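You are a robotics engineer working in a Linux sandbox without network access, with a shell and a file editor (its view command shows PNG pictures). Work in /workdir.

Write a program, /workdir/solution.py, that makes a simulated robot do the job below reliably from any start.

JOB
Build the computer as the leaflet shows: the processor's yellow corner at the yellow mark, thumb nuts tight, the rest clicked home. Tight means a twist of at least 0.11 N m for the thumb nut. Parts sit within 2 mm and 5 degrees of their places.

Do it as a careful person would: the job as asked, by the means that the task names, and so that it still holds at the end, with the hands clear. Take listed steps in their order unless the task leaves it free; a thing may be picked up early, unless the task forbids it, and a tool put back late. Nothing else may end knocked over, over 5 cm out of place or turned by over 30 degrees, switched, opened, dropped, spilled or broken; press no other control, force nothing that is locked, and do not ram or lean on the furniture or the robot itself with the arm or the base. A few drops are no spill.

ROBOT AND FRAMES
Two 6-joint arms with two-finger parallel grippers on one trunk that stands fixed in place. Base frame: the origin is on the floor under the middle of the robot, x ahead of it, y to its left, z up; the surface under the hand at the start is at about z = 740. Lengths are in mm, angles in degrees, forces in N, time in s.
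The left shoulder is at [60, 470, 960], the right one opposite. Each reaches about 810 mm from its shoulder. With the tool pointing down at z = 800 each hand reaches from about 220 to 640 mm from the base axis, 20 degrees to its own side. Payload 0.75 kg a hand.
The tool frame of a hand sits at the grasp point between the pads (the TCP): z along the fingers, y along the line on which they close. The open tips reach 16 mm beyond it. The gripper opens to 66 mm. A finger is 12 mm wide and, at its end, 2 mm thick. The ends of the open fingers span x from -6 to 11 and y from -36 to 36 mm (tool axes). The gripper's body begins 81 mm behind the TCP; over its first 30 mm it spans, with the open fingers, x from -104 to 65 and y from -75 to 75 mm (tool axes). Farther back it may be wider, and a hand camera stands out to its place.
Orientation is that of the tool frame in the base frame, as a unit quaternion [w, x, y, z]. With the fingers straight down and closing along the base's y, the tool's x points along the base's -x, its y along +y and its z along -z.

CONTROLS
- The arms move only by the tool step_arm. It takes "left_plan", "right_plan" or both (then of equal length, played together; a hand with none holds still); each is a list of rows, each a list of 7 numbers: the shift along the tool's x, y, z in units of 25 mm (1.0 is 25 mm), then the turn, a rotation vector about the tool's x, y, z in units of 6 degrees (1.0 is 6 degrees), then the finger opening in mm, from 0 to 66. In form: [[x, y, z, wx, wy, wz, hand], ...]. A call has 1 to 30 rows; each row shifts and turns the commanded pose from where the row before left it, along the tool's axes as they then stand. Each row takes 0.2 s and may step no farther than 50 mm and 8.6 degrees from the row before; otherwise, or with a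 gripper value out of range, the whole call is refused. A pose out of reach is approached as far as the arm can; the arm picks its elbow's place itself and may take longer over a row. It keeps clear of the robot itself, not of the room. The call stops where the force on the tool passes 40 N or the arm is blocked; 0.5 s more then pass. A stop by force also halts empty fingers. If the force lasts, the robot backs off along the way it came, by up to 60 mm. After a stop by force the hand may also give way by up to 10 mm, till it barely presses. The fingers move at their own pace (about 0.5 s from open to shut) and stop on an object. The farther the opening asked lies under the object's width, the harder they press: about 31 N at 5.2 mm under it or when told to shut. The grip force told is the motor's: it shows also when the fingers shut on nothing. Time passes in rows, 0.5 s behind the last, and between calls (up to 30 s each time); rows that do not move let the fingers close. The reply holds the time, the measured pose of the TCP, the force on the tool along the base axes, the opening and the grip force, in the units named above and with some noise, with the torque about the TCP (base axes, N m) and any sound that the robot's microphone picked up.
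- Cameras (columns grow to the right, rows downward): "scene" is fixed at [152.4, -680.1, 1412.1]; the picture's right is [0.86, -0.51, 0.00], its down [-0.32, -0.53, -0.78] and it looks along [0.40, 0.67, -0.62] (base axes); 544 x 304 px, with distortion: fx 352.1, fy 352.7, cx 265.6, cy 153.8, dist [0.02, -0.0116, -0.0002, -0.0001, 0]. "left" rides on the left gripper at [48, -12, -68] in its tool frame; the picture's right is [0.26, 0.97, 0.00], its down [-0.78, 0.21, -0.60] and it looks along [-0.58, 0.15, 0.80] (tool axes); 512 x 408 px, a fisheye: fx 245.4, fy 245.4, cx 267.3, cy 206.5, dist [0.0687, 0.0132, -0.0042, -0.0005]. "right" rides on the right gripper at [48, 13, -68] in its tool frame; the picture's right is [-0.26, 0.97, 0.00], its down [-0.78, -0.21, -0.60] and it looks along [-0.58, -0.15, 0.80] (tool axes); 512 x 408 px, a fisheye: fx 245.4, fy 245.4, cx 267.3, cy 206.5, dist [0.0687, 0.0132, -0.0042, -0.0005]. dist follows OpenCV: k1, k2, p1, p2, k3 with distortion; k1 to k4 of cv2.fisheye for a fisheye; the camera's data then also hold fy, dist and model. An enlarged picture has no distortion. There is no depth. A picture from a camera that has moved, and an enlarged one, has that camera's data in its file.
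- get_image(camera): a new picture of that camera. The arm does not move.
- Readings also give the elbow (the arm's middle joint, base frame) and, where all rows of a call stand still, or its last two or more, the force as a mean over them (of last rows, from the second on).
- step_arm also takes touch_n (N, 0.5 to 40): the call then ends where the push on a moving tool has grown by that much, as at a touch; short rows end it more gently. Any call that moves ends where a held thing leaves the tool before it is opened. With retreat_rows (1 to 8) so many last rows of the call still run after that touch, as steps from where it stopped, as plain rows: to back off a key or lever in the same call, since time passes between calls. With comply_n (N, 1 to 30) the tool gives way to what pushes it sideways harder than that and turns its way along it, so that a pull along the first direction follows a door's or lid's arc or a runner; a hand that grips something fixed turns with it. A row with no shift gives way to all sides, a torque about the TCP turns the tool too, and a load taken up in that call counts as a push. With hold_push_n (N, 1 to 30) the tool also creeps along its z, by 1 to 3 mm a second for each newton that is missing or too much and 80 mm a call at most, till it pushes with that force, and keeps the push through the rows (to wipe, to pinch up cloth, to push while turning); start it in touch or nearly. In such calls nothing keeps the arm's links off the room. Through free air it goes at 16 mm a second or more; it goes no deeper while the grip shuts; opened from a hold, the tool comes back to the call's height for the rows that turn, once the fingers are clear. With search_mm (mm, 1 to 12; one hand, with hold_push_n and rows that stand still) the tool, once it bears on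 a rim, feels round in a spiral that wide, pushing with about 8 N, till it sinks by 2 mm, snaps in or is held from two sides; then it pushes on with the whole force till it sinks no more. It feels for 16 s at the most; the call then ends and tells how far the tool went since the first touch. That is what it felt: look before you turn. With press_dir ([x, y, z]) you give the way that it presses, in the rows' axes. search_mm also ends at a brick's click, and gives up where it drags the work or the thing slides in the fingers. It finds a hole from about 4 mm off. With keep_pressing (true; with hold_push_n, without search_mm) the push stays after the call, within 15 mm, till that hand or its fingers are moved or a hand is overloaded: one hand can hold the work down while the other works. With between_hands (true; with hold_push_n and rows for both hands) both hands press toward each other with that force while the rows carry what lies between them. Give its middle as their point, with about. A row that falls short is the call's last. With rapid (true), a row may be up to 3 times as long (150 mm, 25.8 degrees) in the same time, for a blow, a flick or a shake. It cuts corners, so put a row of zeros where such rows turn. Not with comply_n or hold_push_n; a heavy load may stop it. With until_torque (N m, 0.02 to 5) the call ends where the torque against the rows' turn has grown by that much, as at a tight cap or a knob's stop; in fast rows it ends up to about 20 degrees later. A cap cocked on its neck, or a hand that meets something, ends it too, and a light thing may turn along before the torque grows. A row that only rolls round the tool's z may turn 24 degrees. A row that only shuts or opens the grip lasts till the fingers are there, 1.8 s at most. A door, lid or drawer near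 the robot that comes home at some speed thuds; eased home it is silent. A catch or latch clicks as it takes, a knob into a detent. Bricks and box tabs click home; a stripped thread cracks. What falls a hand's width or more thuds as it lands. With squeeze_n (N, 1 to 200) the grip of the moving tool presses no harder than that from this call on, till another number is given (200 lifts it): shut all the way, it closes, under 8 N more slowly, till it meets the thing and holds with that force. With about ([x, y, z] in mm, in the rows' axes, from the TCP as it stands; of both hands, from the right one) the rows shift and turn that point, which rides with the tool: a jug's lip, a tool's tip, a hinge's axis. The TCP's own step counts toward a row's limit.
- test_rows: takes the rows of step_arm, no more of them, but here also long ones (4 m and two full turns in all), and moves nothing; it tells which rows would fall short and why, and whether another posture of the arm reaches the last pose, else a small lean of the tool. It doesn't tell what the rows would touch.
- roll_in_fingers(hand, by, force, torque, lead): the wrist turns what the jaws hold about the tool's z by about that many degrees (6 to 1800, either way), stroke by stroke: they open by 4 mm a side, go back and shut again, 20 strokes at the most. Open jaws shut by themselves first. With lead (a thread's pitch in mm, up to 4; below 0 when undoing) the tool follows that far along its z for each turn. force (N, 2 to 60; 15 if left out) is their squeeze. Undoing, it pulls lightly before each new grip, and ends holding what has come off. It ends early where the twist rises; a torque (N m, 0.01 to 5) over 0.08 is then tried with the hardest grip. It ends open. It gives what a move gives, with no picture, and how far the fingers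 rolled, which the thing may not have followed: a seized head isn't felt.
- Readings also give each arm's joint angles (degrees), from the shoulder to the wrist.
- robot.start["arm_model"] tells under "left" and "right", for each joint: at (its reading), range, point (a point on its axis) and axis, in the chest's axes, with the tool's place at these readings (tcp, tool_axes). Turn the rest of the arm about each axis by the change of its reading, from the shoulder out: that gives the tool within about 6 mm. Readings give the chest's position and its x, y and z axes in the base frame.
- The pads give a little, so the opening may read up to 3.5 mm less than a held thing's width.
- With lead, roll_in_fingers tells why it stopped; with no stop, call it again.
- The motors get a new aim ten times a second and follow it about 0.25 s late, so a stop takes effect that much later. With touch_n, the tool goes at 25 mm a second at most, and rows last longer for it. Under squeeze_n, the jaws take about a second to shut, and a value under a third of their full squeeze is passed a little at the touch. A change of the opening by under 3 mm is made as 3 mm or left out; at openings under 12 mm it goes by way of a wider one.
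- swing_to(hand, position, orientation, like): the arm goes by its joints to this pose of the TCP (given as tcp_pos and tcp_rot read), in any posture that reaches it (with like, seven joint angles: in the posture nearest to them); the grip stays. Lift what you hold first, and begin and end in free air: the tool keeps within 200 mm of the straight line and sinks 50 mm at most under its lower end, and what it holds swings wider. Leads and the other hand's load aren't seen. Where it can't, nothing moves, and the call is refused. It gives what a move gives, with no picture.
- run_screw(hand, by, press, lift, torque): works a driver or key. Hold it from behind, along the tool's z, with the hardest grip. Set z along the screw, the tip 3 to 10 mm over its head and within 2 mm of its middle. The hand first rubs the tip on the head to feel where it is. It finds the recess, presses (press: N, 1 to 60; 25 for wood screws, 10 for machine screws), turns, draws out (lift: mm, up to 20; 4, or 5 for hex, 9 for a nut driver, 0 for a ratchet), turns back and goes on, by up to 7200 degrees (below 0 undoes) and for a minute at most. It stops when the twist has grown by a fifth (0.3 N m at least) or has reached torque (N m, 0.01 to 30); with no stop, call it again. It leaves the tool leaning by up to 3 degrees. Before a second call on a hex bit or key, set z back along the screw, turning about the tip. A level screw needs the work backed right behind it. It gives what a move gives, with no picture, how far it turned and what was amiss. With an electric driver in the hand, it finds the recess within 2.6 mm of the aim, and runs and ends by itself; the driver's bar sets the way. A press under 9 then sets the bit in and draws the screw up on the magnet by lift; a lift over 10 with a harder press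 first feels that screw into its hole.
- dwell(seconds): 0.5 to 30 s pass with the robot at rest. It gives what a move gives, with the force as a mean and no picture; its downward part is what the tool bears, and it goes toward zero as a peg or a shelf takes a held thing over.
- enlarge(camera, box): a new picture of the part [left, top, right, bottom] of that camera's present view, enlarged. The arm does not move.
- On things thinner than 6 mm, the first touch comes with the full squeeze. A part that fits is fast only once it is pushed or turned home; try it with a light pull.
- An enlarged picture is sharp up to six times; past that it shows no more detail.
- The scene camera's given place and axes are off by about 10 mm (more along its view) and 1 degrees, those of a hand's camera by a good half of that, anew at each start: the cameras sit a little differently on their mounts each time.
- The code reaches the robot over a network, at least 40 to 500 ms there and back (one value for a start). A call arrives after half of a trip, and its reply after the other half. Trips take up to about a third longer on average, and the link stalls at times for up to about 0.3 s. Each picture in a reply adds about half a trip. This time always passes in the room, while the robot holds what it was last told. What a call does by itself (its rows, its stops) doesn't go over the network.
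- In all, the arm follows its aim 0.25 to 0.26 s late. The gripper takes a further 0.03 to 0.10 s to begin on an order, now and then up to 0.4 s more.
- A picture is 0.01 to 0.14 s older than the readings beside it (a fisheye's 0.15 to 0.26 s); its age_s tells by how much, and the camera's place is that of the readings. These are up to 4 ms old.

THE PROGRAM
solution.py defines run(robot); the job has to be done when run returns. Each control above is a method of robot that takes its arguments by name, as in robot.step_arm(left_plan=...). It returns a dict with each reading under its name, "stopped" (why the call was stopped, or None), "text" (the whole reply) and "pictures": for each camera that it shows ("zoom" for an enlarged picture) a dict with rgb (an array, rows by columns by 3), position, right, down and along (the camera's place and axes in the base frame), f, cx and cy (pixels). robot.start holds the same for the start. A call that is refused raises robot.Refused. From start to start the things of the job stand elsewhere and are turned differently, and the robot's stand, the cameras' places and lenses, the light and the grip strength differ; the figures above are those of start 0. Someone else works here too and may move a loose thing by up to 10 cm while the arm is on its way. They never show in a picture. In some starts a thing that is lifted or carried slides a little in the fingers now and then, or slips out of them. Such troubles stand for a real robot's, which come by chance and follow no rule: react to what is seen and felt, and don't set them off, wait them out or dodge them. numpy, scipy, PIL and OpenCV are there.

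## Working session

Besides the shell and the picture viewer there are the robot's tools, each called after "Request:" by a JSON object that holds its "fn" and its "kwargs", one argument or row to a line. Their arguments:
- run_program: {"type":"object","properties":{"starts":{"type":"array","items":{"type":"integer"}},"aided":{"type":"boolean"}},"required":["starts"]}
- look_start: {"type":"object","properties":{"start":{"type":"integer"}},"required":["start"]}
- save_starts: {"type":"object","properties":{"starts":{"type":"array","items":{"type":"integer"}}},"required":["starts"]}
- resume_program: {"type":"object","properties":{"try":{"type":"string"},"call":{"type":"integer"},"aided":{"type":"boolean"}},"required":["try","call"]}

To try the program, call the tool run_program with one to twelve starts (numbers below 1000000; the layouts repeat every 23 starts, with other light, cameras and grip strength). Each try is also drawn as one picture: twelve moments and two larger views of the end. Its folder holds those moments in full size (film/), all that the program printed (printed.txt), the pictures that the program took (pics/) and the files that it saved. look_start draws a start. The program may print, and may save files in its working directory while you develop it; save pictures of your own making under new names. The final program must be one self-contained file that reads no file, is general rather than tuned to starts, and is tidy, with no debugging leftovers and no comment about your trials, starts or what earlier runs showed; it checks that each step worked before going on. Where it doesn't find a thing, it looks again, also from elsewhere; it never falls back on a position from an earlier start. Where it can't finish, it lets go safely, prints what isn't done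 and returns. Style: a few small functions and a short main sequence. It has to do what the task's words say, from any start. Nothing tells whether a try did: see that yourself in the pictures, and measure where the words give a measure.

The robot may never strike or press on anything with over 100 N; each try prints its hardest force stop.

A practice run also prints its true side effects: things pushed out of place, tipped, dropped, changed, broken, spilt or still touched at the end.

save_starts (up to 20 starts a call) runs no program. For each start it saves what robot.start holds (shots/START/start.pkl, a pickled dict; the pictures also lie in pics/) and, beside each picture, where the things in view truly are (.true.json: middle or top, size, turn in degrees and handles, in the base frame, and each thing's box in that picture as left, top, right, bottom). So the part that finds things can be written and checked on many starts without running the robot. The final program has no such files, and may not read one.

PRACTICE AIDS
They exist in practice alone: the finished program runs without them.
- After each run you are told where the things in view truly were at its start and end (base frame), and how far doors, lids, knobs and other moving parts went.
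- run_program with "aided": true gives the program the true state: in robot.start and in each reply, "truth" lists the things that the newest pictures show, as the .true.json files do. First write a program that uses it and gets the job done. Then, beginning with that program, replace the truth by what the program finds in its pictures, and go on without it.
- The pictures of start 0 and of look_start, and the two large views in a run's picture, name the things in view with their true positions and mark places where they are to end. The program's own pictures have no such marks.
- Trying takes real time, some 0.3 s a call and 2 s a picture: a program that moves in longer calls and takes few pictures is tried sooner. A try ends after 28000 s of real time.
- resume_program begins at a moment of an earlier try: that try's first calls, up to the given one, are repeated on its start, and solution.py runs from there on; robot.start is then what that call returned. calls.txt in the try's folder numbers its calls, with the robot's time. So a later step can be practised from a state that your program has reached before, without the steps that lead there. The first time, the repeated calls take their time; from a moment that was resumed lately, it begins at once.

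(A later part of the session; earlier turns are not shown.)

```bash
cd /workdir/dev/src; cat a_geom.py c_kit.py
```

```text
from itertools import permutations, product

import cv2
import numpy as np
from scipy.spatial import ConvexHull
from scipy.spatial.transform import Rotation


# ---------------------------------------------------------------- geometry

X, Y, Z = np.eye(3)


def unit(v):
    v = np.asarray(v, float)
    return v / np.maximum(np.linalg.norm(v, axis=-1, keepdims=True), 1e-9)


def rot(v):
    """Rotation matrix of a rotation vector in degrees."""
    return Rotation.from_rotvec(np.radians(v)).as_matrix()


def rotvec(R):
    return np.degrees(Rotation.from_matrix(R[:3, :3]).as_rotvec())


def frame(p=(0, 0, 0), R=None):
    T = np.eye(4)
    T[:3, 3] = p
    if R is not None:
        T[:3, :3] = R
    return T


def inv(T):
    return frame(-T[:3, :3].T @ T[:3, 3], T[:3, :3].T)


def apply(T, points):
    return np.asarray(points, float) @ T[:3, :3].T + T[:3, 3]


def twist(d):
    """Pose from a shift (mm) and a rotation vector (degrees)."""
    return frame(d[:3], rot(d[3:]))


def untwist(T):
    return np.r_[T[:3, 3], rotvec(T)]


def turned(T, v, about):
    """T turned by the rotation vector v (world axes) about a world point."""
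    return frame(about, rot(v)) @ frame(-np.asarray(about, float)) @ T


def shifted(T, v):
    return frame(v) @ T


def angle(a, b):
    return np.degrees(np.arccos(np.clip(unit(a) @ unit(b), -1, 1)))


def heading(v):
    return np.degrees(np.arctan2(v[1], v[0]))


def wrap(a):
    return (a + 180) % 360 - 180


# ---------------------------------------------------------------- solid models

class Solid:
    """A convex solid with a colour; `side` is the colour of its upright faces."""

    def __init__(self, points, colour, side=None, weight=1.0):
        self.points = np.asarray(points, float)
        self.colour, self.weight = colour, weight
        self.side = colour if side is None else side
        hull = ConvexHull(self.points)
        self.planes, face = np.unique(hull.equations.round(4) + 0.0, axis=0, return_inverse=True)
        face = face.ravel()
        self.edges = [(*np.delete(tri, k), face[i], face[j])
                      for i, tri in enumerate(hull.simplices)
                      for k, j in enumerate(hull.neighbors[i]) if j > i and face[i] != face[j]]


def prism(outline, z0, z1, colour, **more):
    return Solid([(x, y, z) for x, y in outline for z in (z0, z1)], colour, **more)


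def box(x0, x1, y0, y1, z0, z1, colour, **more):
    return prism([(x0, y0), (x1, y0), (x1, y1), (x0, y1)], z0, z1, colour, **more)


def block(x, y, dx, dy, z0, z1, colour, **more):
    return box(x - dx / 2, x + dx / 2, y - dy / 2, y + dy / 2, z0, z1, colour, **more)


def disc(x, y, r, z0, z1, colour, sides=16, turn=0, **more):
    a = np.radians(turn + np.arange(sides) * 360 / sides)
    r = r * (1.012 if sides == 16 else 1)
    return prism(np.c_[x + r * np.cos(a), y + r * np.sin(a)], z0, z1, colour, **more)


class Shape:
    """Solids joined to one rigid model, with sample points along their edges."""

    def __init__(self, solids, spacing=1.0):
        self.solids = solids
        count = max(len(s.planes) for s in solids)
        self.planes = np.array([s.planes[np.arange(count) % len(s.planes)] for s in solids], np.float32)
        self.low = np.array([s.points.min(0) for s in solids])
        self.high = np.array([s.points.max(0) for s in solids])
        self.centres = (self.low + self.high) / 2
        self.radii = np.linalg.norm(self.high - self.low, axis=1) / 2
        self.colours = np.array([[s.side, s.colour] for s in solids], float)
        rows = []
        for k, s in enumerate(solids):
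            for a, b, f, g in s.edges if s.weight else ():
                a, b = s.points[a], s.points[b]
                length = np.linalg.norm(b - a)
                if length > 0.4:
                    n = max(1, int(length / max(spacing, length / 150)))
                    rest = np.r_[(b - a) / length, s.planes[f, :3], s.planes[g, :3], length / n, s.weight, k]
                    rows.append(np.c_[a + np.outer((np.arange(n) + 0.5) / n, b - a), np.tile(rest, (n, 1))])
        self.samples = np.vstack(rows) if rows else np.zeros((0, 15))
        self.middle = (self.low.min(0) + self.high.max(0)) / 2
        self.radius = np.linalg.norm(self.high.max(0) - self.middle)

    def cast(self, origin, rays):
        """Depth, solid and face normal of the first hit of each ray that hits."""
        to = self.centres - origin
        ray, solid = np.nonzero((rays @ to.T) > np.sqrt(np.maximum((to ** 2).sum(1) - self.radii ** 2, 0))
                                - 1e9 * ((to ** 2).sum(1) < self.radii ** 2))
        step = 1 / np.where(np.abs(rays) < 1e-9, 1e-9, rays)[ray]
        t0, t1 = (self.low[solid] - origin) * step, (self.high[solid] - origin) * step
        near = np.minimum(t0, t1).max(1) <= np.maximum(t0, t1).min(1)
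        ray, solid = ray[near], solid[near]
        height = (self.planes[..., :3] @ origin + self.planes[..., 3])[solid]
        slope = np.einsum('nfk,nk->nf', self.planes[solid, :, :3], rays[ray].astype(np.float32))
        t = -height / np.where(np.abs(slope) < 1e-9, 1e-9, slope)
        entry = np.where(slope <= -1e-9, t, -np.inf)
        depth, face = entry.max(1, initial=-np.inf), entry.argmax(1) if len(ray) else ray
        hit = (depth <= np.where(slope > -1e-9, t, np.inf).min(1, initial=np.inf)) & (depth > 0)
        order = np.flatnonzero(hit)[np.argsort(-depth[hit])]
        return ray[order], depth[order], solid[order], self.planes[solid[order], face[order], :3]

    def skin(self, spacing):
        """Points spread over the surface, corners included."""
        points = []
        for s in self.solids:
            for corners in s.points[ConvexHull(s.points).simplices]:
                n = int(np.linalg.norm(corners - corners[[1, 2, 0]], axis=1).max() / spacing * 1.5) + 1
                points += [np.array([i, j, n - i - j]) @ corners / n for i in range(n + 1) for j in range(n + 1 - i)]
        points = np.array(points)
        points = points[np.unique((points / spacing).round(), axis=0, return_index=True)[1]]
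        return np.vstack([points] + [s.points for s in self.solids if len(s.points) <= 8])

    def dots(self, count):
        """The shape's colours, and random points of its surface with their normals and the numbers of their colours."""
        hulls = [ConvexHull(s.points) for s in self.solids]
        corners = np.vstack([hull.points[hull.simplices] for hull in hulls])
        normals = np.vstack([hull.equations[:, :3] for hull in hulls])
        solid = np.concatenate([[k] * len(hull.simplices) for k, hull in enumerate(hulls)])
        area = np.linalg.norm(np.cross(corners[:, 1] - corners[:, 0], corners[:, 2] - corners[:, 0]), axis=1)
        rng = np.random.default_rng(0)
        face = np.searchsorted(np.cumsum(area), (np.arange(2 * count) + 0.5) * area.sum() / (2 * count))
        points = np.einsum('nk,nkj->nj', rng.dirichlet([1, 1, 1], len(face)), corners[face])
        bare = np.flatnonzero(np.min([self.distance(points + d * normals[face]) for d in (0.06, 2.2)], 0) > 0.03)
        bare = bare[np.unique(np.linspace(0, len(bare) - 1, count).astype(int))]
        face = face[bare]
        palette, number = np.unique(self.colours[solid[face], (normals[face, 2] > 0.7).astype(int)], axis=0, return_inverse=True)
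        return 0.85 * palette, points[bare], normals[face], number.ravel()

    def distance(self, points, within=30):
        """Roughly how far each point lies outside the shape."""
        found = np.full(len(points), float(within))
        close = np.flatnonzero(((points > self.low.min(0) - within) & (points < self.high.max(0) + within)).all(1))
        outside = np.maximum(np.maximum(self.low - points[close, None], points[close, None] - self.high), 0)
        boxed = np.linalg.norm(outside, axis=2)
        point, solid = np.nonzero(boxed < within)
        planes = self.planes[solid]
        faced = (np.einsum('nfk,nk->nf', planes[..., :3], points[close[point]]) + planes[..., 3]).max(1, initial=-99)
        np.minimum.at(found, close[point], np.where(faced > 0, np.maximum(faced, boxed[point, solid]), faced))
        return found


class Body:
    """A shape at a pose in the world."""

    def __init__(self, shape, pose):
        self.shape, self.pose = shape, pose

    def distance(self, points):
        return self.shape.distance(apply(inv(self.pose), points))


def cast(bodies, origin, rays):
    """Depth, body index, normal and shaded colour of what each ray meets first."""
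    n = len(rays)
    depth, index, normal, colour = np.full(n, np.inf), np.full(n, -1), np.zeros((n, 3)), np.full((n, 3), np.nan)
    for k, body in enumerate(bodies):
        back = inv(body.pose)
        ray, t, solid, face = body.shape.cast(apply(back, origin), rays @ back[:3, :3].T)
        first = t < depth[ray]
        ray, solid, face = ray[first], solid[first], face[first]
        depth[ray], index[ray], normal[ray] = t[first], k, face @ body.pose[:3, :3].T
        colour[ray] = body.shape.colours[solid, (face[:, 2] > 0.7).astype(int)]
    return depth, index, normal, colour * (0.65 + 0.35 * np.clip(normal[:, 2:], -0.5, 1))




# ---------------------------------------------------------------- the kit
# The world frame is the kit's: its origin is the middle of the mat's top, its axes are the base's.

BLUE, WOOD, GREY, BLACK, GREEN = (77, 106, 139), (135, 108, 80), (112, 121, 129), (28, 30, 32), (64, 110, 88)
WHITE, GOLD, DARK, RED, TEAL = (215, 225, 228), (170, 160, 94), (75, 82, 86), (142, 33, 30), (50, 145, 152)
YELLOW, COPPER, PURPLE, CREAM = (230, 209, 84), (140, 80, 38), (80, 45, 125), (226, 226, 212)
STEEL, LIME, SLATE, OLIVE = (200, 215, 215), (90, 186, 100), (50, 70, 95), (100, 110, 35)
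ROSE, MAROON, MOSS = (165, 50, 58), (95, 20, 22), (55, 95, 78)
QUARTERS = ((1, 1), (-1, 1), (-1, -1), (1, -1))
BOARD_HOLES = ((-90, -90), (90, 90), (-50, -90), (-30, 90))


def rounded(x, y, dx, dy, r, z0, z1, colour, **more):
    a = np.radians([0, 30, 60, 90])
    return prism([(x + sx * (dx / 2 - r + r * c), y + sy * (dy / 2 - r + r * s))
                  for sx, sy in QUARTERS for c, s in zip(np.cos(a), np.sin(a))], z0, z1, colour, **more)


def guides(x, y, dx, dy, lx, ly, wall, z0, z1):
    """Four corner brackets round a seat."""
    walls = []
    for sx, sy in QUARTERS:
        px, py = x + sx * dx / 2, y + sy * dy / 2
        walls += [box(px, px + sx * wall, py - sy * ly, py + sy * wall, z0, z1, BLACK, weight=0.5),
                  box(px - sx * lx, px, py, py + sy * wall, z0, z1, BLACK, weight=0.5)]
    return walls


BENCH = Shape([
    box(-215, 400, -800, 800, -40, -8, WOOD, weight=0),
    block(0, 0, 355.5, 831.2, -8, 0, BLUE, side=WOOD, weight=0.5),
    *[box(-180, 180, s * 418.3, s * 432, -8, 12.7, WOOD, weight=0.2) for s in (1, -1)],
    *[disc(-120, y, 2.2, 0, 7, SLATE, sides=6, weight=0) for y in (135, 83, 31, -21)],
    block(-115, 210, 20, 20, 0, 10, BLUE, weight=0), *[block(50, y, 170, 10, 0, 12, BLUE, weight=0) for y in (230, 350)],
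    *[block(110, y, 78, 15, 0, 17, SLATE, weight=0) for y in (-300, -360)],
    *[block(90, y, 137, 7, 0, 7.9, SLATE, weight=0) for y in (-195, -240)]])
PLATE = Shape([
    rounded(45, 0, 220, 300, 7.7, 0, 9.6, GREY, side=DARK),
    *[disc(45 + x, 40 + y, 5.45, 9.6, 18, (225, 215, 140), sides=6, side=(95, 82, 45)) for x, y in BOARD_HOLES],
    *[disc(45 + x, 40 + y, 2.35, 18, 28.3, STEEL, weight=0.5) for x, y in BOARD_HOLES[:2]],
    *[disc(45 + x, 40 + y, 2.2, 18, 24, GREY, weight=0) for x, y in BOARD_HOLES[2:]],
    disc(-30, -110, 13.9, 9.6, 28, DARK, side=BLACK), disc(-30, -110, 9.5, 28, 28.1, (8, 8, 8)),
    *[block(95, y, 78.6, 15.6, 9.6, 32, BLACK) for y in (-92, -126)]])
LEAFLET = Shape([box(195, 400, -300, 300, -8, 300, WHITE, weight=0)])

BOARD = Shape([
    block(0, 0, 200, 200, 0, 2, GREEN),
    block(42, 12, 38.3, 38.3, 2, 3.8, GOLD), *guides(42, 12, 38.6, 38.6, 8.3, 8.3, 3, 2, 7),
    block(-16, 25, 22.4, 72.4, 2, 4, DARK), *guides(-16, 25, 22.6, 72.6, 3, 26.3, 3, 2, 7),
    prism([(10.8, 31.4), (10.8, 43.3), (22.7, 43.3)], 2, 2.1, YELLOW),
    block(-84, -50, 27.7, 29.2, 2, 6.3, GREY),
    block(-88, 46.5, 8, 31.8, 2, 8.8, WHITE), block(-52, 16, 8, 92.8, 2, 8.8, WHITE),
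    *[block(31, y, 134.8, 6.2, 2, 8.8, BLACK, weight=0.3) for y in (-65, -87)],
    box(-14.8, 75, 76.2, 100, 2, 29.2, STEEL, side=MOSS),
    *[disc(42, y, 4.5, 2, 13.8, WHITE, side=MOSS, weight=0.5) for y in (-40, 64)],
    *[disc(42, y, 2, 13.8, 25, STEEL, weight=0) for y in (-40, 64)],
    *[disc(88, 12 * k - 22, 3.1, 2, 9.6, WHITE, side=MOSS) for k in range(7)],
    *[disc(x, y, r, 2, z, colour) for x, y in BOARD_HOLES for r, z, colour in ((5.7, 2.1, WHITE), (2.85, 2.2, BLACK))]])
PROCESSOR = Shape([block(0, 0, 38, 38, 0, 1.3, GREEN), block(0, 0, 33.8, 33.8, 1.3, 4, (150, 161, 154)),
                   prism([(-16.5, 16.5), (-16.5, 3.5), (-3.5, 16.5)], 4, 4.1, YELLOW)])
COOLER = Shape([block(0, 0, 36, 36, 0, 9.4, COPPER, weight=0), block(0, 0, 52.2, 78.4, 9.4, 31.8, COPPER, weight=0.6),
                block(0, 0, 18, 119.8, 6.5, 8.5, STEEL), *[disc(0, y, 3.05, 8.5, 8.6, BLACK) for y in (52, -52)],
                *guides(0, 0, 51.3, 51.3, 9.6, 9.6, 1.6, 31.8, 36)])
FAN = Shape([rounded(0, 0, 50.1, 50.1, 3, 0, 15.2, CREAM, side=(157, 157, 140)), disc(0, 0, 22.9, 15.2, 15.3, (57, 57, 53))])
SINK = Shape([block(0, 0, 22, 72, 0, 4.5, (38, 18, 78), side=PURPLE),
              *[block(x, 0, 2, 72, 4.5, 14, (125, 85, 165), side=(50, 28, 95), weight=1 if abs(x) > 8 else 0.4)
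                for x in range(-10, 11, 4)]])
NUT = Shape([disc(0, 0, 5.3, 0, 29, RED, side=MAROON), disc(0, 0, 8.8, 29, 41.8, MAROON, side=MAROON),
             disc(0, 0, 8.1, 41.8, 43, RED, side=MAROON)])
MEMORY = Shape([block(0, 0, 132.2, 7.1, 6, 36, ROSE), box(-66.4, -35.5, -3.75, 3.75, 33.8, 36.2, WHITE),
                block(0, 0, 128, 1.6, 0, 6, OLIVE, weight=0.5)])
GRAPHICS = Shape([box(-8, 8, -83.9, 78.2, 5.6, 70.6, DARK, side=(60, 70, 80)), box(-9, 9, 78.2, 79.2, 5.6, 75, STEEL, weight=0.3),
                  block(0, 0, 1.6, 86, 0, 5.6, OLIVE, weight=0.5)])
SOUND = Shape([box(-5.9, 5.9, -59.4, 46.9, 6, 57, YELLOW), box(-9, 9, 46.9, 48.1, 6, 61, STEEL, weight=0.3),
               block(0, 0, 1.6, 25, 0, 6, OLIVE, weight=0.5)])
DRIVE = Shape([block(0, 0, 69.6, 6.9, 0, 100, TEAL)])
BUTTON = Shape([disc(0, 0, 9, 0, 17, SLATE, weight=0.3), disc(0, 0, 11.95, 17, 23.5, LIME, side=(60, 135, 70)),
                disc(0, 0, 8, 23.5, 25.5, LIME, weight=0)])

FINGER = [Solid([(x, y, 15) for x in (-2.2, 7.8) for y in (0, 1.4)]
                + [(x, y, -39) for x in (-20.4, 19.3) for y in (4.8, 22.9)], BLACK),
          Solid([(x, y, z) for z, xs, ys in ((-39, (-20.4, 19.3), (4.8, 22.9)), (-52, (-25, 29), (6, 28)),
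                                             (-81, (-22, 22), (8, 28))) for x in xs for y in ys], BLACK, weight=0)]
FINGERS = Shape(FINGER), Shape([Solid(s.points * [1, -1, 1], BLACK, weight=s.weight) for s in FINGER])
PALM = Shape([box(-22, 22, -75, 75, -108, -81, BLACK, weight=0), box(-30, 30, -32, 32, -215, -108, BLACK, weight=0),
              box(-104, -30, -23, 23, -140, -96, BLACK, weight=0)])


PINCH = np.array([2.8, 0, 10])


class Grasp:
    """A way to hold a part: the tool's pose in the part's frame, the width held, and how much to shun it."""

    def __init__(self, pose, width, cost=0.0):
        self.pose, self.width, self.cost, self.meant = pose, width, cost, pose

    def square(self):
        """Let the pads lie flat on the part, as they were meant to."""
        axis, pinch = self.meant[:3, 1], apply(self.pose, PINCH)
        pose = turned(self.pose, np.degrees(np.cross(self.pose[:3, 1], axis)), pinch)
        self.pose = shifted(pose, axis * (axis @ (apply(self.meant, PINCH) - pinch)))


def pinches(point, axis, width, way=-Z, tilts=range(-65, 66, 5), cost=0.0):
    """Grasps that close along `axis` and reach as deep as `point` along `way`, tilted about that axis."""
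    found = []
    for tilt in tilts:
        along = rot(np.multiply(axis, tilt)) @ way
        middle = point - 5 * way * (np.cos(np.radians(tilt)) + abs(np.sin(np.radians(tilt))))
        for across in (axis, -axis):
            R = np.array([np.cross(across, along), across, along]).T
            found.append(Grasp(frame(middle - R @ PINCH, R), width, cost))
    return found


def slid(point, along, offsets, price, *how, cost=0.0, **more):
    """The same pinches at several offsets along a line, at a price for each mm."""
    return [g for d in offsets for g in pinches(np.array(point) + d * along, *how, cost=cost + price * abs(d), **more)]


def round_pinches(point, width, tilts=range(-90, 91, 10)):
    return [g for turn in range(0, 180, 15) for g in pinches(np.array(point), rot(Z * turn) @ Y, width, tilts=tilts)]


class Kind:
    """A kind of part: its shape, where the kit keeps it, how it can be held, and the turns that leave it alike.

    `rest` is how it may be put down on the mat, if at all.
    """

    def __init__(self, name, shape, homes, grasps, turns=(0,), rest=None, weight=0.3):
        self.name, self.shape, self.homes, self.grasps, self.turns = name, shape, homes, grasps, turns
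        self.rest, self.weight = rest, weight
        self.tools, self.costs = np.array([grasp.pose for grasp in grasps]), np.array([grasp.cost for grasp in grasps])
        self.top = shape.high[(shape.low[:, :2] <= 1.5).all(1) & (shape.high[:, :2] >= -1.5).all(1), 2].max()
        self.palette, *self.dots = shape.dots(300)
        self.hull = shape.skin(shape.radius / 3)
        self.skin = shape.skin(max(5, shape.radius / 8))

    def alike(self, pose):
        return np.array([pose @ frame(R=rot(Z * turn)) for turn in self.turns])


ANY_TURN, UPRIGHT, LYING = range(0, 360, 15), frame(), frame((-20, 0, 5.3), rot(84 * Y))
KINDS = {kind.name: kind for kind in (
    Kind('plate', PLATE, [(0, 0, 0)], round_pinches((-30, -110, 15), 27.8, range(-40, 41, 20))
         + [g for y in (-92, -126) for g in slid((95, y, 19), X, range(-30, 31, 15), 0, Y, 15.6, tilts=range(-50, 51, 10))]),
    Kind('motherboard', BOARD, [(50, 290, 12)], slid((12, 88.1, 8), X, (0, -10), 0.02, Y, 23.8), weight=2.5),
    Kind('processor', PROCESSOR, [(-115, 210, 10)],
         [g for a, b in ((X, Y), (Y, X)) for g in slid((0, 0, 0.5), a, (0, -4, 4), 0.1, b, 38)], rest=UPRIGHT),
    Kind('cooler', COOLER, [(-115, 330, 0)], slid((0, 0, 18), Y, (0, -10, 10, -20, 20), 0.05, X, 52.2), (0, 180), UPRIGHT),
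    Kind('thumb nut', NUT, [(-120, y, 0) for y in (135, 83, 31, -21)], round_pinches((0, 0, 30.5), 17.5), ANY_TURN, LYING),
    Kind('fan', FAN, [(-120, -90, 0)],
         [g for a, b in ((X, Y), (Y, X)) for g in slid((0, 0, 5.5), a, (0, -7, 7), 0.05, b, 50)], (0, 90, 180, 270), UPRIGHT),
    Kind('heat sink', SINK, [(-135, -185, 0)], slid((0, 0, 6), Y, (0, -12, 12, -24, 24), 0.03, X, 22), (0, 180), UPRIGHT),
    Kind('memory stick', MEMORY, [(90, -195, 2), (90, -240, 2)],
         [g for z in (19, 24) for g in slid((0, 0, z), X, range(-45, 46, 15), 0.04, Y, 7.1, cost=z / 30 - 0.6)]),
    Kind('sound card', SOUND, [(-85, -315, 2)], slid((0, -5, 36), Y, range(-30, 31, 15), 0.03, X, 11.8)),
    Kind('graphics card', GRAPHICS, [(-20, -315, 2)], slid((0, 0, 48), Y, range(-45, 46, 15), 0.03, X, 16)),
    Kind('power button', BUTTON, [(-140, -290, 0)], round_pinches((0, 0, 18), 24), ANY_TURN, UPRIGHT),
    Kind('drive', DRIVE, [(110, -300, 0), (110, -360, 0)], slid((0, 0, 78), X, (0, -15, 15), 0.03, Y, 6.9)))}


class Part(Body):
    """A part; `seen` tells that its place is roughly known, `sure` that it can serve as a landmark."""

    def __init__(self, kind, home):
        super().__init__(kind.shape, frame(home))
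        self.kind, self.seen, self.sure, self.fitted = kind, True, True, kind.name == 'plate'
        self.rested, self.clicked = self.pose, False

    @property
    def middle(self):
        return apply(self.pose, self.shape.middle)

    def level(self):
        """Roll a round part that lies on its side till its y is level, as its grasps need that."""
        axis = self.pose[:3, 2]
        if self.kind.turns is ANY_TURN and axis[2] < 0.9:
            y = unit(np.cross(Z, axis))
            self.pose = frame(self.pose[:3, 3], np.array([np.cross(y, axis), y, axis]).T)

    def like(self, goal):
        """Of the poses that are like the goal, the one nearest to the part's."""
        turn = rotvec(inv(goal) @ self.pose)[2]
        if self.kind.turns is not ANY_TURN:
            turn = min(self.kind.turns, key=lambda option: abs(wrap(option - turn)))
        return goal @ frame(R=rot(Z * turn))


class Seat:
    """A place on a host for a kind of part.

    Its guides begin `entry` mm higher, and hold the part from `inside` mm on; `force` is the most that clicks it home.
    """

    def __init__(self, name, host, at, entry, inside, force=0):
        self.name, self.host, self.at, self.entry, self.inside, self.force = name, host, frame(at), entry, inside, force


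STEPS = (
    Seat('motherboard', 'plate', (45, 40, 18), 11, 3.5),
    *[Seat('thumb nut', 'plate', (x, y, 24.7), 4.3, 1.5) for x, y in ((-45, -50), (135, 130))],
    Seat('processor', 'motherboard', (42, 12, 4), 3, 4),
    Seat('cooler', 'motherboard', (42, 12, 8), 10.5, 4),
    *[Seat('thumb nut', 'motherboard', (42, y, 21.2), 4.3, 1.5) for y in (-40, 64)],
    Seat('heat sink', 'motherboard', (-16, 25, 4), 3, 3.5, 26),
    Seat('fan', 'cooler', (0, 0, 32), 4, 3.5, 26),
    *[Seat('memory stick', 'motherboard', (31, y, 4), 5, 3.2, 26) for y in (-65, -87)],
    Seat('sound card', 'motherboard', (-88, 46.5, 4), 5, 3.2, 26),
    Seat('graphics card', 'motherboard', (-52, 16, 4), 5, 3.2, 26),
    Seat('power button', 'plate', (-30, -110, 12), 16, 10, 20),
    *[Seat('drive', 'plate', (95, y, 10), 22, 16, 26) for y in (-92, -126)])
```

```bash
cd /workdir/dev/src; cat e_arm.py d_kin.py
```

```text
# ---------------------------------------------------------------- arm control

KIT_AT = np.array([500.0, -20, 748])
STIFFNESS = np.array([1050, 3800, 4500, 700, 1200, 400])
EYES = {'left': twist([47.7, -12.2, -68.2, -31.1, -24.05, 72.35]), 'right': twist([47.7, 12.7, -68.3, -25.72, -33.42, 100.78])}
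OPEN = 66
# The errors of an arm's readings: joint offsets, flex of shoulder and elbow, place of the base, play in the joints.
OFFSET, FLEX, BASE, PLAY = slice(0, 6), slice(6, 8), slice(8, 11), slice(11, 17)
PLAY_SIZE = np.array([0.08, 0.08, 0.08, 0.15, 0.15, 0.15])
HAND_BALLS = np.array([(0, 0, -150, 45), (-65, 0, -118, 45), (0, 48, -92, 36), (0, -48, -92, 36), (0, 0, -92, 40), (48, 0, -72, 24),
                       (0, 35, -50, 30), (0, -35, -50, 30), (0, 25, -10, 26), (0, -25, -10, 26)])
CLOUD = np.vstack([np.zeros(3), np.random.default_rng(0).normal(size=(2000, 3))])
RADII = np.r_[np.full(7, 50), np.full(7, 42), HAND_BALLS[:, 3]]


class Trouble(Exception):
    """A step did not go as it should."""


class Arm:
    """One arm: its readings, the joint angles it is told, and what pictures have taught about its errors."""

    def __init__(self, robot, side):
        self.robot, self.side, self.eye = robot, side, EYES[side]
        self.errors = np.r_[np.zeros(8), -KIT_AT, np.zeros(6)]
        self.doubt = np.diag(np.r_[1.5, 1.2, 1.5, 2.5, 2.5, 2.5, 1, 1, 15, 15, 1, PLAY_SIZE] ** 2)
        self.edges = np.zeros((2, 6))
        self.opening, self.held, self.grasp, self.aim, self.clicked = OPEN, None, None, None, False
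        self.q = None
        self.read(robot.start)
        self.aim = self.q + self.slack(self.q).mean(0)
        self.sample = robot.start['pictures'][side]

    def read(self, reply):
        side = self.side
        w, *v = reply[side + '_tcp_rot']
        q = np.delete(reply[side + '_joint angles'], 2) * SIGNS[side]
        self.refine(q, frame(reply[side + '_tcp_pos'], Rotation.from_quat([*v, w]).as_matrix()))
        self.force, self.moment = np.array(reply[side + '_force']), np.array(reply[side + '_moment'])
        self.width = reply[side + '_grip_width']

    def refine(self, q, tool):
        """Take in joint readings, sharpened by the finer reading of the tool's pose."""
        J = jacobian(self.side, q)
        q = q + np.linalg.solve(J.T @ J + 2 * np.eye(6), J.T @ gap(tool, forward(self.side, q)))
        if self.q is not None:
            keep = np.ones(17)
            keep[PLAY] = np.exp(-np.abs(q - self.q) / 6 - 0.05)
            self.errors, self.doubt = self.errors * keep, self.doubt * np.outer(keep, keep)
            self.doubt[PLAY, PLAY] += np.diag((1 - keep[PLAY] ** 2) * PLAY_SIZE ** 2)
        self.q = q

    def levers(self, q):
        """The lever (m) that a weight at the tool has on each joint."""
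        return -np.degrees(jacobian(self.side, q)[2]) / 1000

    def joint_errors(self, q):
        """The matrix that turns the errors into angles at the joints."""
        M = np.zeros((6, 17))
        M[:, OFFSET] = M[:, PLAY] = np.eye(6)
        M[1:3, FLEX] = np.diag(self.levers(q)[1:3] - [0.5, 0.3])
        return M

    def true(self, q):
        return shifted(forward(self.side, q + self.joint_errors(q) @ self.errors), self.errors[BASE])

    @property
    def tool(self):
        return self.true(self.q)

    @property
    def shoulder(self):
        return SHOULDER[self.side] + self.errors[BASE]

    def solve(self, T, near=None):
        """The joint readings at which the tool truly stands at T."""
        q = inverse(self.side, shifted(T, -self.errors[BASE]), near)
        return q - self.joint_errors(q) @ self.errors

    def margin(self, T):
        """How many degrees the tightest joint has to spare at one or many poses."""
        T = shifted(T, -self.errors[BASE])
        q = bent_down(self.side, T)
        stretched, q = q[..., 2] < LOWEST[2], q - self.errors[OFFSET]
        spare = np.minimum(np.minimum(q - LOWEST, HIGHEST - q).min(-1), q[..., 4] - 8)
        at_trunk = np.linalg.norm((T @ [-30, 0, -170, 1])[..., :2], axis=-1) < 230
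        return np.where(stretched | at_trunk, -99.0, spare)

    def sensitivity(self):
        H = jacobian(self.side, self.q) @ self.joint_errors(self.q)
        H[:3, BASE] = np.eye(3)
        return H

    def learn(self, tool, doubt):
        """Kalman update from a sighting of the tool's true pose."""
        H = self.sensitivity()
        gain = self.doubt @ H.T @ np.linalg.inv(H @ self.doubt @ H.T + doubt)
        self.errors = self.errors + gain @ gap(tool, self.tool)
        self.doubt = self.doubt - gain @ H @ self.doubt

    def bodies(self, q=None):
        tool = self.tool if q is None else self.true(q)
        return [Body(shape, tool @ frame(Y * s * self.width / 2)) for shape, s in zip(FINGERS, (1, -1))] + [Body(PALM, tool)]

    def balls(self, q):
        """The middles of the balls that cover the arm."""
        frames = chain(self.side, q + self.joint_errors(q) @ self.errors)
        shoulder, elbow, wrist = (frames[k][:3, 3] for k in (0, 2, 3))
        return np.vstack([np.linspace(shoulder, elbow, 7), np.linspace(elbow, wrist, 7),
                          apply(frames[-1], HAND_BALLS[:, :3])]) + self.errors[BASE]

    def slack(self, q):
        """How far the command must lead each joint to move it down and up its scale, against weight and friction."""
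        lever = self.levers(q)
        sag = -lever * [0, 2.35, 1.4, 3.5, 3, 0]
        if self.held:
            sag = sag + self.bear(apply(inv(self.grasp.pose), self.held.shape.middle), self.held.kind.weight * Z, q)
        friction = np.array([0.25, 0.21 + abs(lever[1]), 0.35, 0.15, 0.17, 0.3])
        return np.array([sag - friction, sag + friction]) + self.edges

    def call(self, control, **arguments):
        """Work a control, and take in the readings, the sound of a catch, and the loss of a held part."""
        try:
            reply = getattr(self.robot, control)(**arguments)
        except self.robot.Refused as refusal:
            raise Trouble('the %s arm refused: %s' % (self.side, refusal))
        self.read(reply)
        for line in reply['text'].splitlines():
            if line.startswith('heard') and ('snap' in line or 'pop' in line):
                self.clicked = line.rfind('snap') > line.rfind('pop')
        if reply['stopped']:
            self.aim = self.q + self.slack(self.q).mean(0)
        if self.held and (self.width < 0.6 * self.grasp.width - 2 or 'left the tool' in str(reply['stopped'])):
            part, self.held = self.held, None
            part.pose = part.rested
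            raise Trouble('the %s slipped out of the fingers' % part.kind.name)
        if self.held:
            self.held.pose = self.tool @ inv(self.grasp.pose)
        if reply['stopped']:
            raise Trouble('the %s arm stopped: %s' % (self.side, reply['stopped']))

    def swing(self, aim):
        T = forward(self.side, aim)
        *v, w = Rotation.from_matrix(T[:3, :3]).as_quat()
        self.call('swing_to', hand=self.side, position=T[:3, 3].tolist(), orientation=[w, *v],
                  like=np.insert(aim * SIGNS[self.side], 2, 0).tolist())
        self.aim, self.edges = aim, 0.6 * self.edges

    def send(self, aims, **options):
        """Play commanded joint angles as rows."""
        rows, last = [], self.aim
        for aim in aims:
            aim = np.clip(aim, LOWEST - [4, 3, 8, 9, 4, 4], HIGHEST + [4, 0.9, 6, 9, 5, 4])
            d = gap(forward(self.side, aim), forward(self.side, last))
            count = int(max(np.linalg.norm(d[:3]) / 42, np.linalg.norm(d[3:]) / 7.5, np.abs(aim - last).max() / 12)) + 1
            steps = np.linspace(last, aim, count + 1)
            for a, b in zip(steps, steps[1:]):
                d = untwist(inv(forward(self.side, a)) @ forward(self.side, b))
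                rows.append((b, [*(d / [25, 25, 25, 6, 6, 6]).round(6).tolist(), float(self.opening)]))
            last = aim
        for start in range(0, len(rows), 30):
            some = rows[start:start + 30]
            self.aim = some[-1][0]
            self.call('step_arm', **{self.side + '_plan': [row for _, row in some]}, **options)

    def follow(self, path, free=True, opening=None, **options):
        """Move through joint readings, leading each joint by its slack; in free air, learn that slack."""
        lead, last, aims, heading_ = self.aim - self.q, self.q, [], np.zeros(6)
        if opening is not None:
            self.opening, aims = opening, [self.aim]
        for q in path:
            lead = np.clip(lead + 10 * (q - last), *self.slack(q))
            heading_ = np.clip(heading_ + q - last, -0.3, 0.3)
            aims.append(q + lead)
            last = q
        before = self.q
        self.send(aims, **options)
        if free:
            self.learn_slack(heading_ * (np.abs(self.q - before) > 0.15))

    def learn_slack(self, moved):
        beyond = self.aim - self.q - self.slack(self.q)
        at_edge = [(moved < -0.1) | (beyond[0] < 0), (moved > 0.1) | (beyond[1] > 0)]
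        self.edges = np.clip(self.edges + 0.35 * beyond * at_edge, -0.8, 0.8)
        self.edges[:, 3:] = self.edges[:, 3:].mean(0)

    def line(self, start, goal, pace):
        """Joint readings along a straight line, `pace` mm apart and closer toward the end."""
        d = gap(goal, start)
        count = int(max(np.linalg.norm(d[:3]), 4 * np.linalg.norm(d[3:])) / pace) + 1
        shares = np.r_[np.arange(1, count) / count, 1 - 0.4 / count, 1 - 0.12 / count, 1]
        path = [self.q]
        for share in shares:
            path.append(self.solve(between(start, goal, share), path[-1]))
        return path[1:]

    def move(self, goal, pace=10, free=True):
        self.follow(self.line(self.tool, goal, pace), free)

    def nudge(self, goal, point, free=True):
        """Bring a point of the tool to its goal by a pure shift of the command, which leaves the wrist calm."""
        tool, J = self.tool, jacobian(self.side, self.q)
        J[:3] += np.cross(np.radians(J[3:].T), tool[:3, :3] @ point).T
        miss = np.r_[apply(goal, point) - apply(tool, point), gap(goal, tool)[3:]]
        band, per_mm = self.slack(self.q), np.linalg.inv(jacobian(self.side, self.aim))[:, :3]
        shift, before = np.zeros(3), self.q
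        for size in (5, 2, 0.7, 0.25):
            shifts = shift + size * CLOUD
            lead = np.clip(self.aim - self.q, *band) + shifts @ per_mm.T
            left = miss - (lead - np.clip(lead, *band)) @ J.T
            shift = shifts[(((left / [0.3, 0.3, 1, 1, 1, 1]) ** 2).sum(1) + (shifts ** 2).sum(1) / 150).argmin()]
        self.send([inverse(self.side, shifted(forward(self.side, self.aim), shift), self.aim)])
        if free:
            self.learn_slack(self.q - before)

    def miss(self, goal, point):
        return apply(goal, point) - apply(self.tool, point)

    def settle(self, goal, point=PINCH, within=(0.6, 1.5, 0.9), tries=6):
        """Correct the tool until a point of it is close enough to its goal: sideways, in height and in angle."""
        for _ in range(tries):
            miss, askew = self.miss(goal, point), np.abs(gap(goal, self.tool)[3:]).max()
            if askew > within[2] or miss[2] > within[1] or np.linalg.norm(miss) > 5:
                self.follow([self.solve(goal, self.q)] * 2)
            elif np.hypot(*miss[:2]) > within[0] or miss[2] < -within[1]:
                self.nudge(goal, point)
            else:
                return True
        return False

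    def lower(self, goal, point, entry):
        """Creep straight down to a pose, or until something bears the tool; tells the height that is left.

        The last of the way before the height `entry` is only taken when the point is well in line.
        """
        stuck = waited = 0
        while stuck < 3 and self.miss(goal, point)[2] < -0.4:
            *aside, height = -self.miss(goal, point)
            wait = entry + 0.5 < height < entry + 3 and np.hypot(*aside) > 0.7 and waited < 3
            step = 0.2 if wait else min(2.5, max(1.6, height - entry - 2.2)) if height > entry else 2.5
            self.nudge(shifted(goal, max(height - step, -0.8) * Z), point, free=height - step > entry + 0.5)
            waited += wait
            stuck = stuck + 1 if not wait and height + self.miss(goal, point)[2] < 0.4 else 0
        return -self.miss(goal, point)[2]

    def grip(self, opening, squeeze=200):
        self.opening = float(np.clip(opening, 0, OPEN))
        self.send([self.aim], squeeze_n=squeeze)

    def bear(self, point, force, q):
        """The lead of each joint that makes a point of the tool push with a force."""
        lever = self.true(q)[:3, :3] @ point
        J = jacobian(self.side, q)
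        return (np.degrees(J[:3]).T @ force + J[3:].T @ np.cross(lever, force)) / STIFFNESS

    def press(self, point, force, rows=4):
        """Push a point of the tool with a force from where it stands, and wait for it to give."""
        sag = self.slack(self.q)
        lead = self.bear(point, force, self.q)
        lead = lead + sag.mean(0) + np.clip(lead, *(sag - sag.mean(0)))
        self.send(list(np.linspace(self.aim, self.q + lead, rows + 1)[1:]) + [self.q + lead])

    def relax(self, point):
        """Ease a push off without pulling."""
        self.press(point, -2.5 * Z, 3)

    def haul(self, goal):
        """Drag what the fingers hold to a pose, with a pull that grows while it stays behind."""
        start, pull = self.tool, np.zeros(3)
        length = np.hypot(*self.miss(goal, PINCH)[:2])
        for _ in range(50):
            left = np.hypot(*self.miss(goal, PINCH)[:2])
            if left < 3 or np.linalg.norm(pull) > 25:
                break
            ahead = between(start, goal, np.clip(1 - (left - 9) / length, 0.1, 1))
            q = self.solve(ahead, self.q)
            self.send([q + self.slack(q).mean(0) + self.bear(PINCH, pull, q)] * 2)
            pull += 0.13 * self.miss(ahead, PINCH) * [1, 1, 0]
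            say('haul', gap(goal, self.tool), pull, self.force, self.width)
        self.press(PINCH, np.zeros(3))


# ---------------------------------------------------------------- arm kinematics

SHOULDER = {'left': np.array([60.0, 470, 960]), 'right': np.array([60.0, -470, 960])}
SIGNS = {'left': np.array([-1, 1, 1, -1, 1, -1]), 'right': np.ones(6)}
AXES = (Z, Y, Y, Z, Y, Z)
LINKS = np.array([(0, 0, 0), (60, 0, 300), (0, 0, 300), (0, 0, 0), (0, 0, 0), (0, 0, 199.7)])
LOWEST, HIGHEST = np.array([-170, -100, 22, -165, -100, -170]), np.array([170, 69, 170, 165, 120, 170])


def chain(side, q):
    """The frame of each joint, and last that of the tool."""
    frames = [frame(SHOULDER[side])]
    for turn, axis, link in zip(q, AXES, LINKS):
        R = rot(axis * turn)
        frames.append(frames[-1] @ frame(R @ link, R))
    return frames


def forward(side, q):
    return chain(side, q)[-1]


def jacobian(side, q):
    """Shift (mm) and turn (degrees) of the tool per degree of each joint."""
    *joints, tool = chain(side, q)
    axes = np.array([T[:3, :3] @ axis for T, axis in zip(joints, AXES)])
    arms = tool[:3, 3] - np.array([T[:3, 3] for T in joints])
    return np.hstack([np.radians(np.cross(axes, arms)), axes]).T


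def bent_down(side, T):
    """Joint angles with the wrist bent down for one or many tool poses; beyond reach, the elbow is under its range."""
    x, y, z = (T[..., :3, 3] - LINKS[5, 2] * T[..., :3, 2] - SHOULDER[side]).T
    upper, fore, crank = np.hypot(60, 300), 300, heading((300, 60))
    bend = np.arccos(np.clip((x * x + y * y + z * z - upper ** 2 - fore ** 2) / (2 * upper * fore), -1, 0.99))
    lift = heading((z, np.hypot(x, y))) - heading((upper + fore * np.cos(bend), fore * np.sin(bend)))
    q = [heading((x, y)), lift - crank, np.degrees(bend) + crank]
    M = T[..., :3, :3].swapaxes(-1, -2) @ rot(np.multiply.outer(q[0], Z)) @ rot(np.multiply.outer(q[1] + q[2], Y))
    x, y, z = M[..., 2, :].T
    return np.stack([*q, heading((x, y)), heading((z, np.hypot(x, y))), heading((-M[..., 0, 2], M[..., 1, 2]))], -1)


def inverse(side, T, near=None):
    """Joint angles for a tool pose: with the wrist bent down, or else closest to `near`."""
    q = bent_down(side, T)
    if near is None:
        return q
    options = q, q * [1, 1, 1, 1, -1, 1] + [0, 0, 0, 180, 0, 180]
    return min((near + wrap(option - near) for option in options), key=lambda option: np.abs(option - near).sum())


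def gap(A, B):
    """Shift and turn, along the base axes, that lead from pose B to pose A."""
    return np.r_[A[:3, 3] - B[:3, 3], rotvec(A[:3, :3] @ B[:3, :3].T)]


def between(A, B, share):
    d = gap(B, A) * share
    return frame(A[:3, 3] + d[:3], rot(d[3:]) @ A[:3, :3])


def aimed(azimuth, tilt, roll=0):
    """Tool orientation whose fingers lean by `tilt` from straight down toward `azimuth`."""
    return rot(Z * azimuth) @ rot(Y * (180 - tilt)) @ rot(Z * roll)
```

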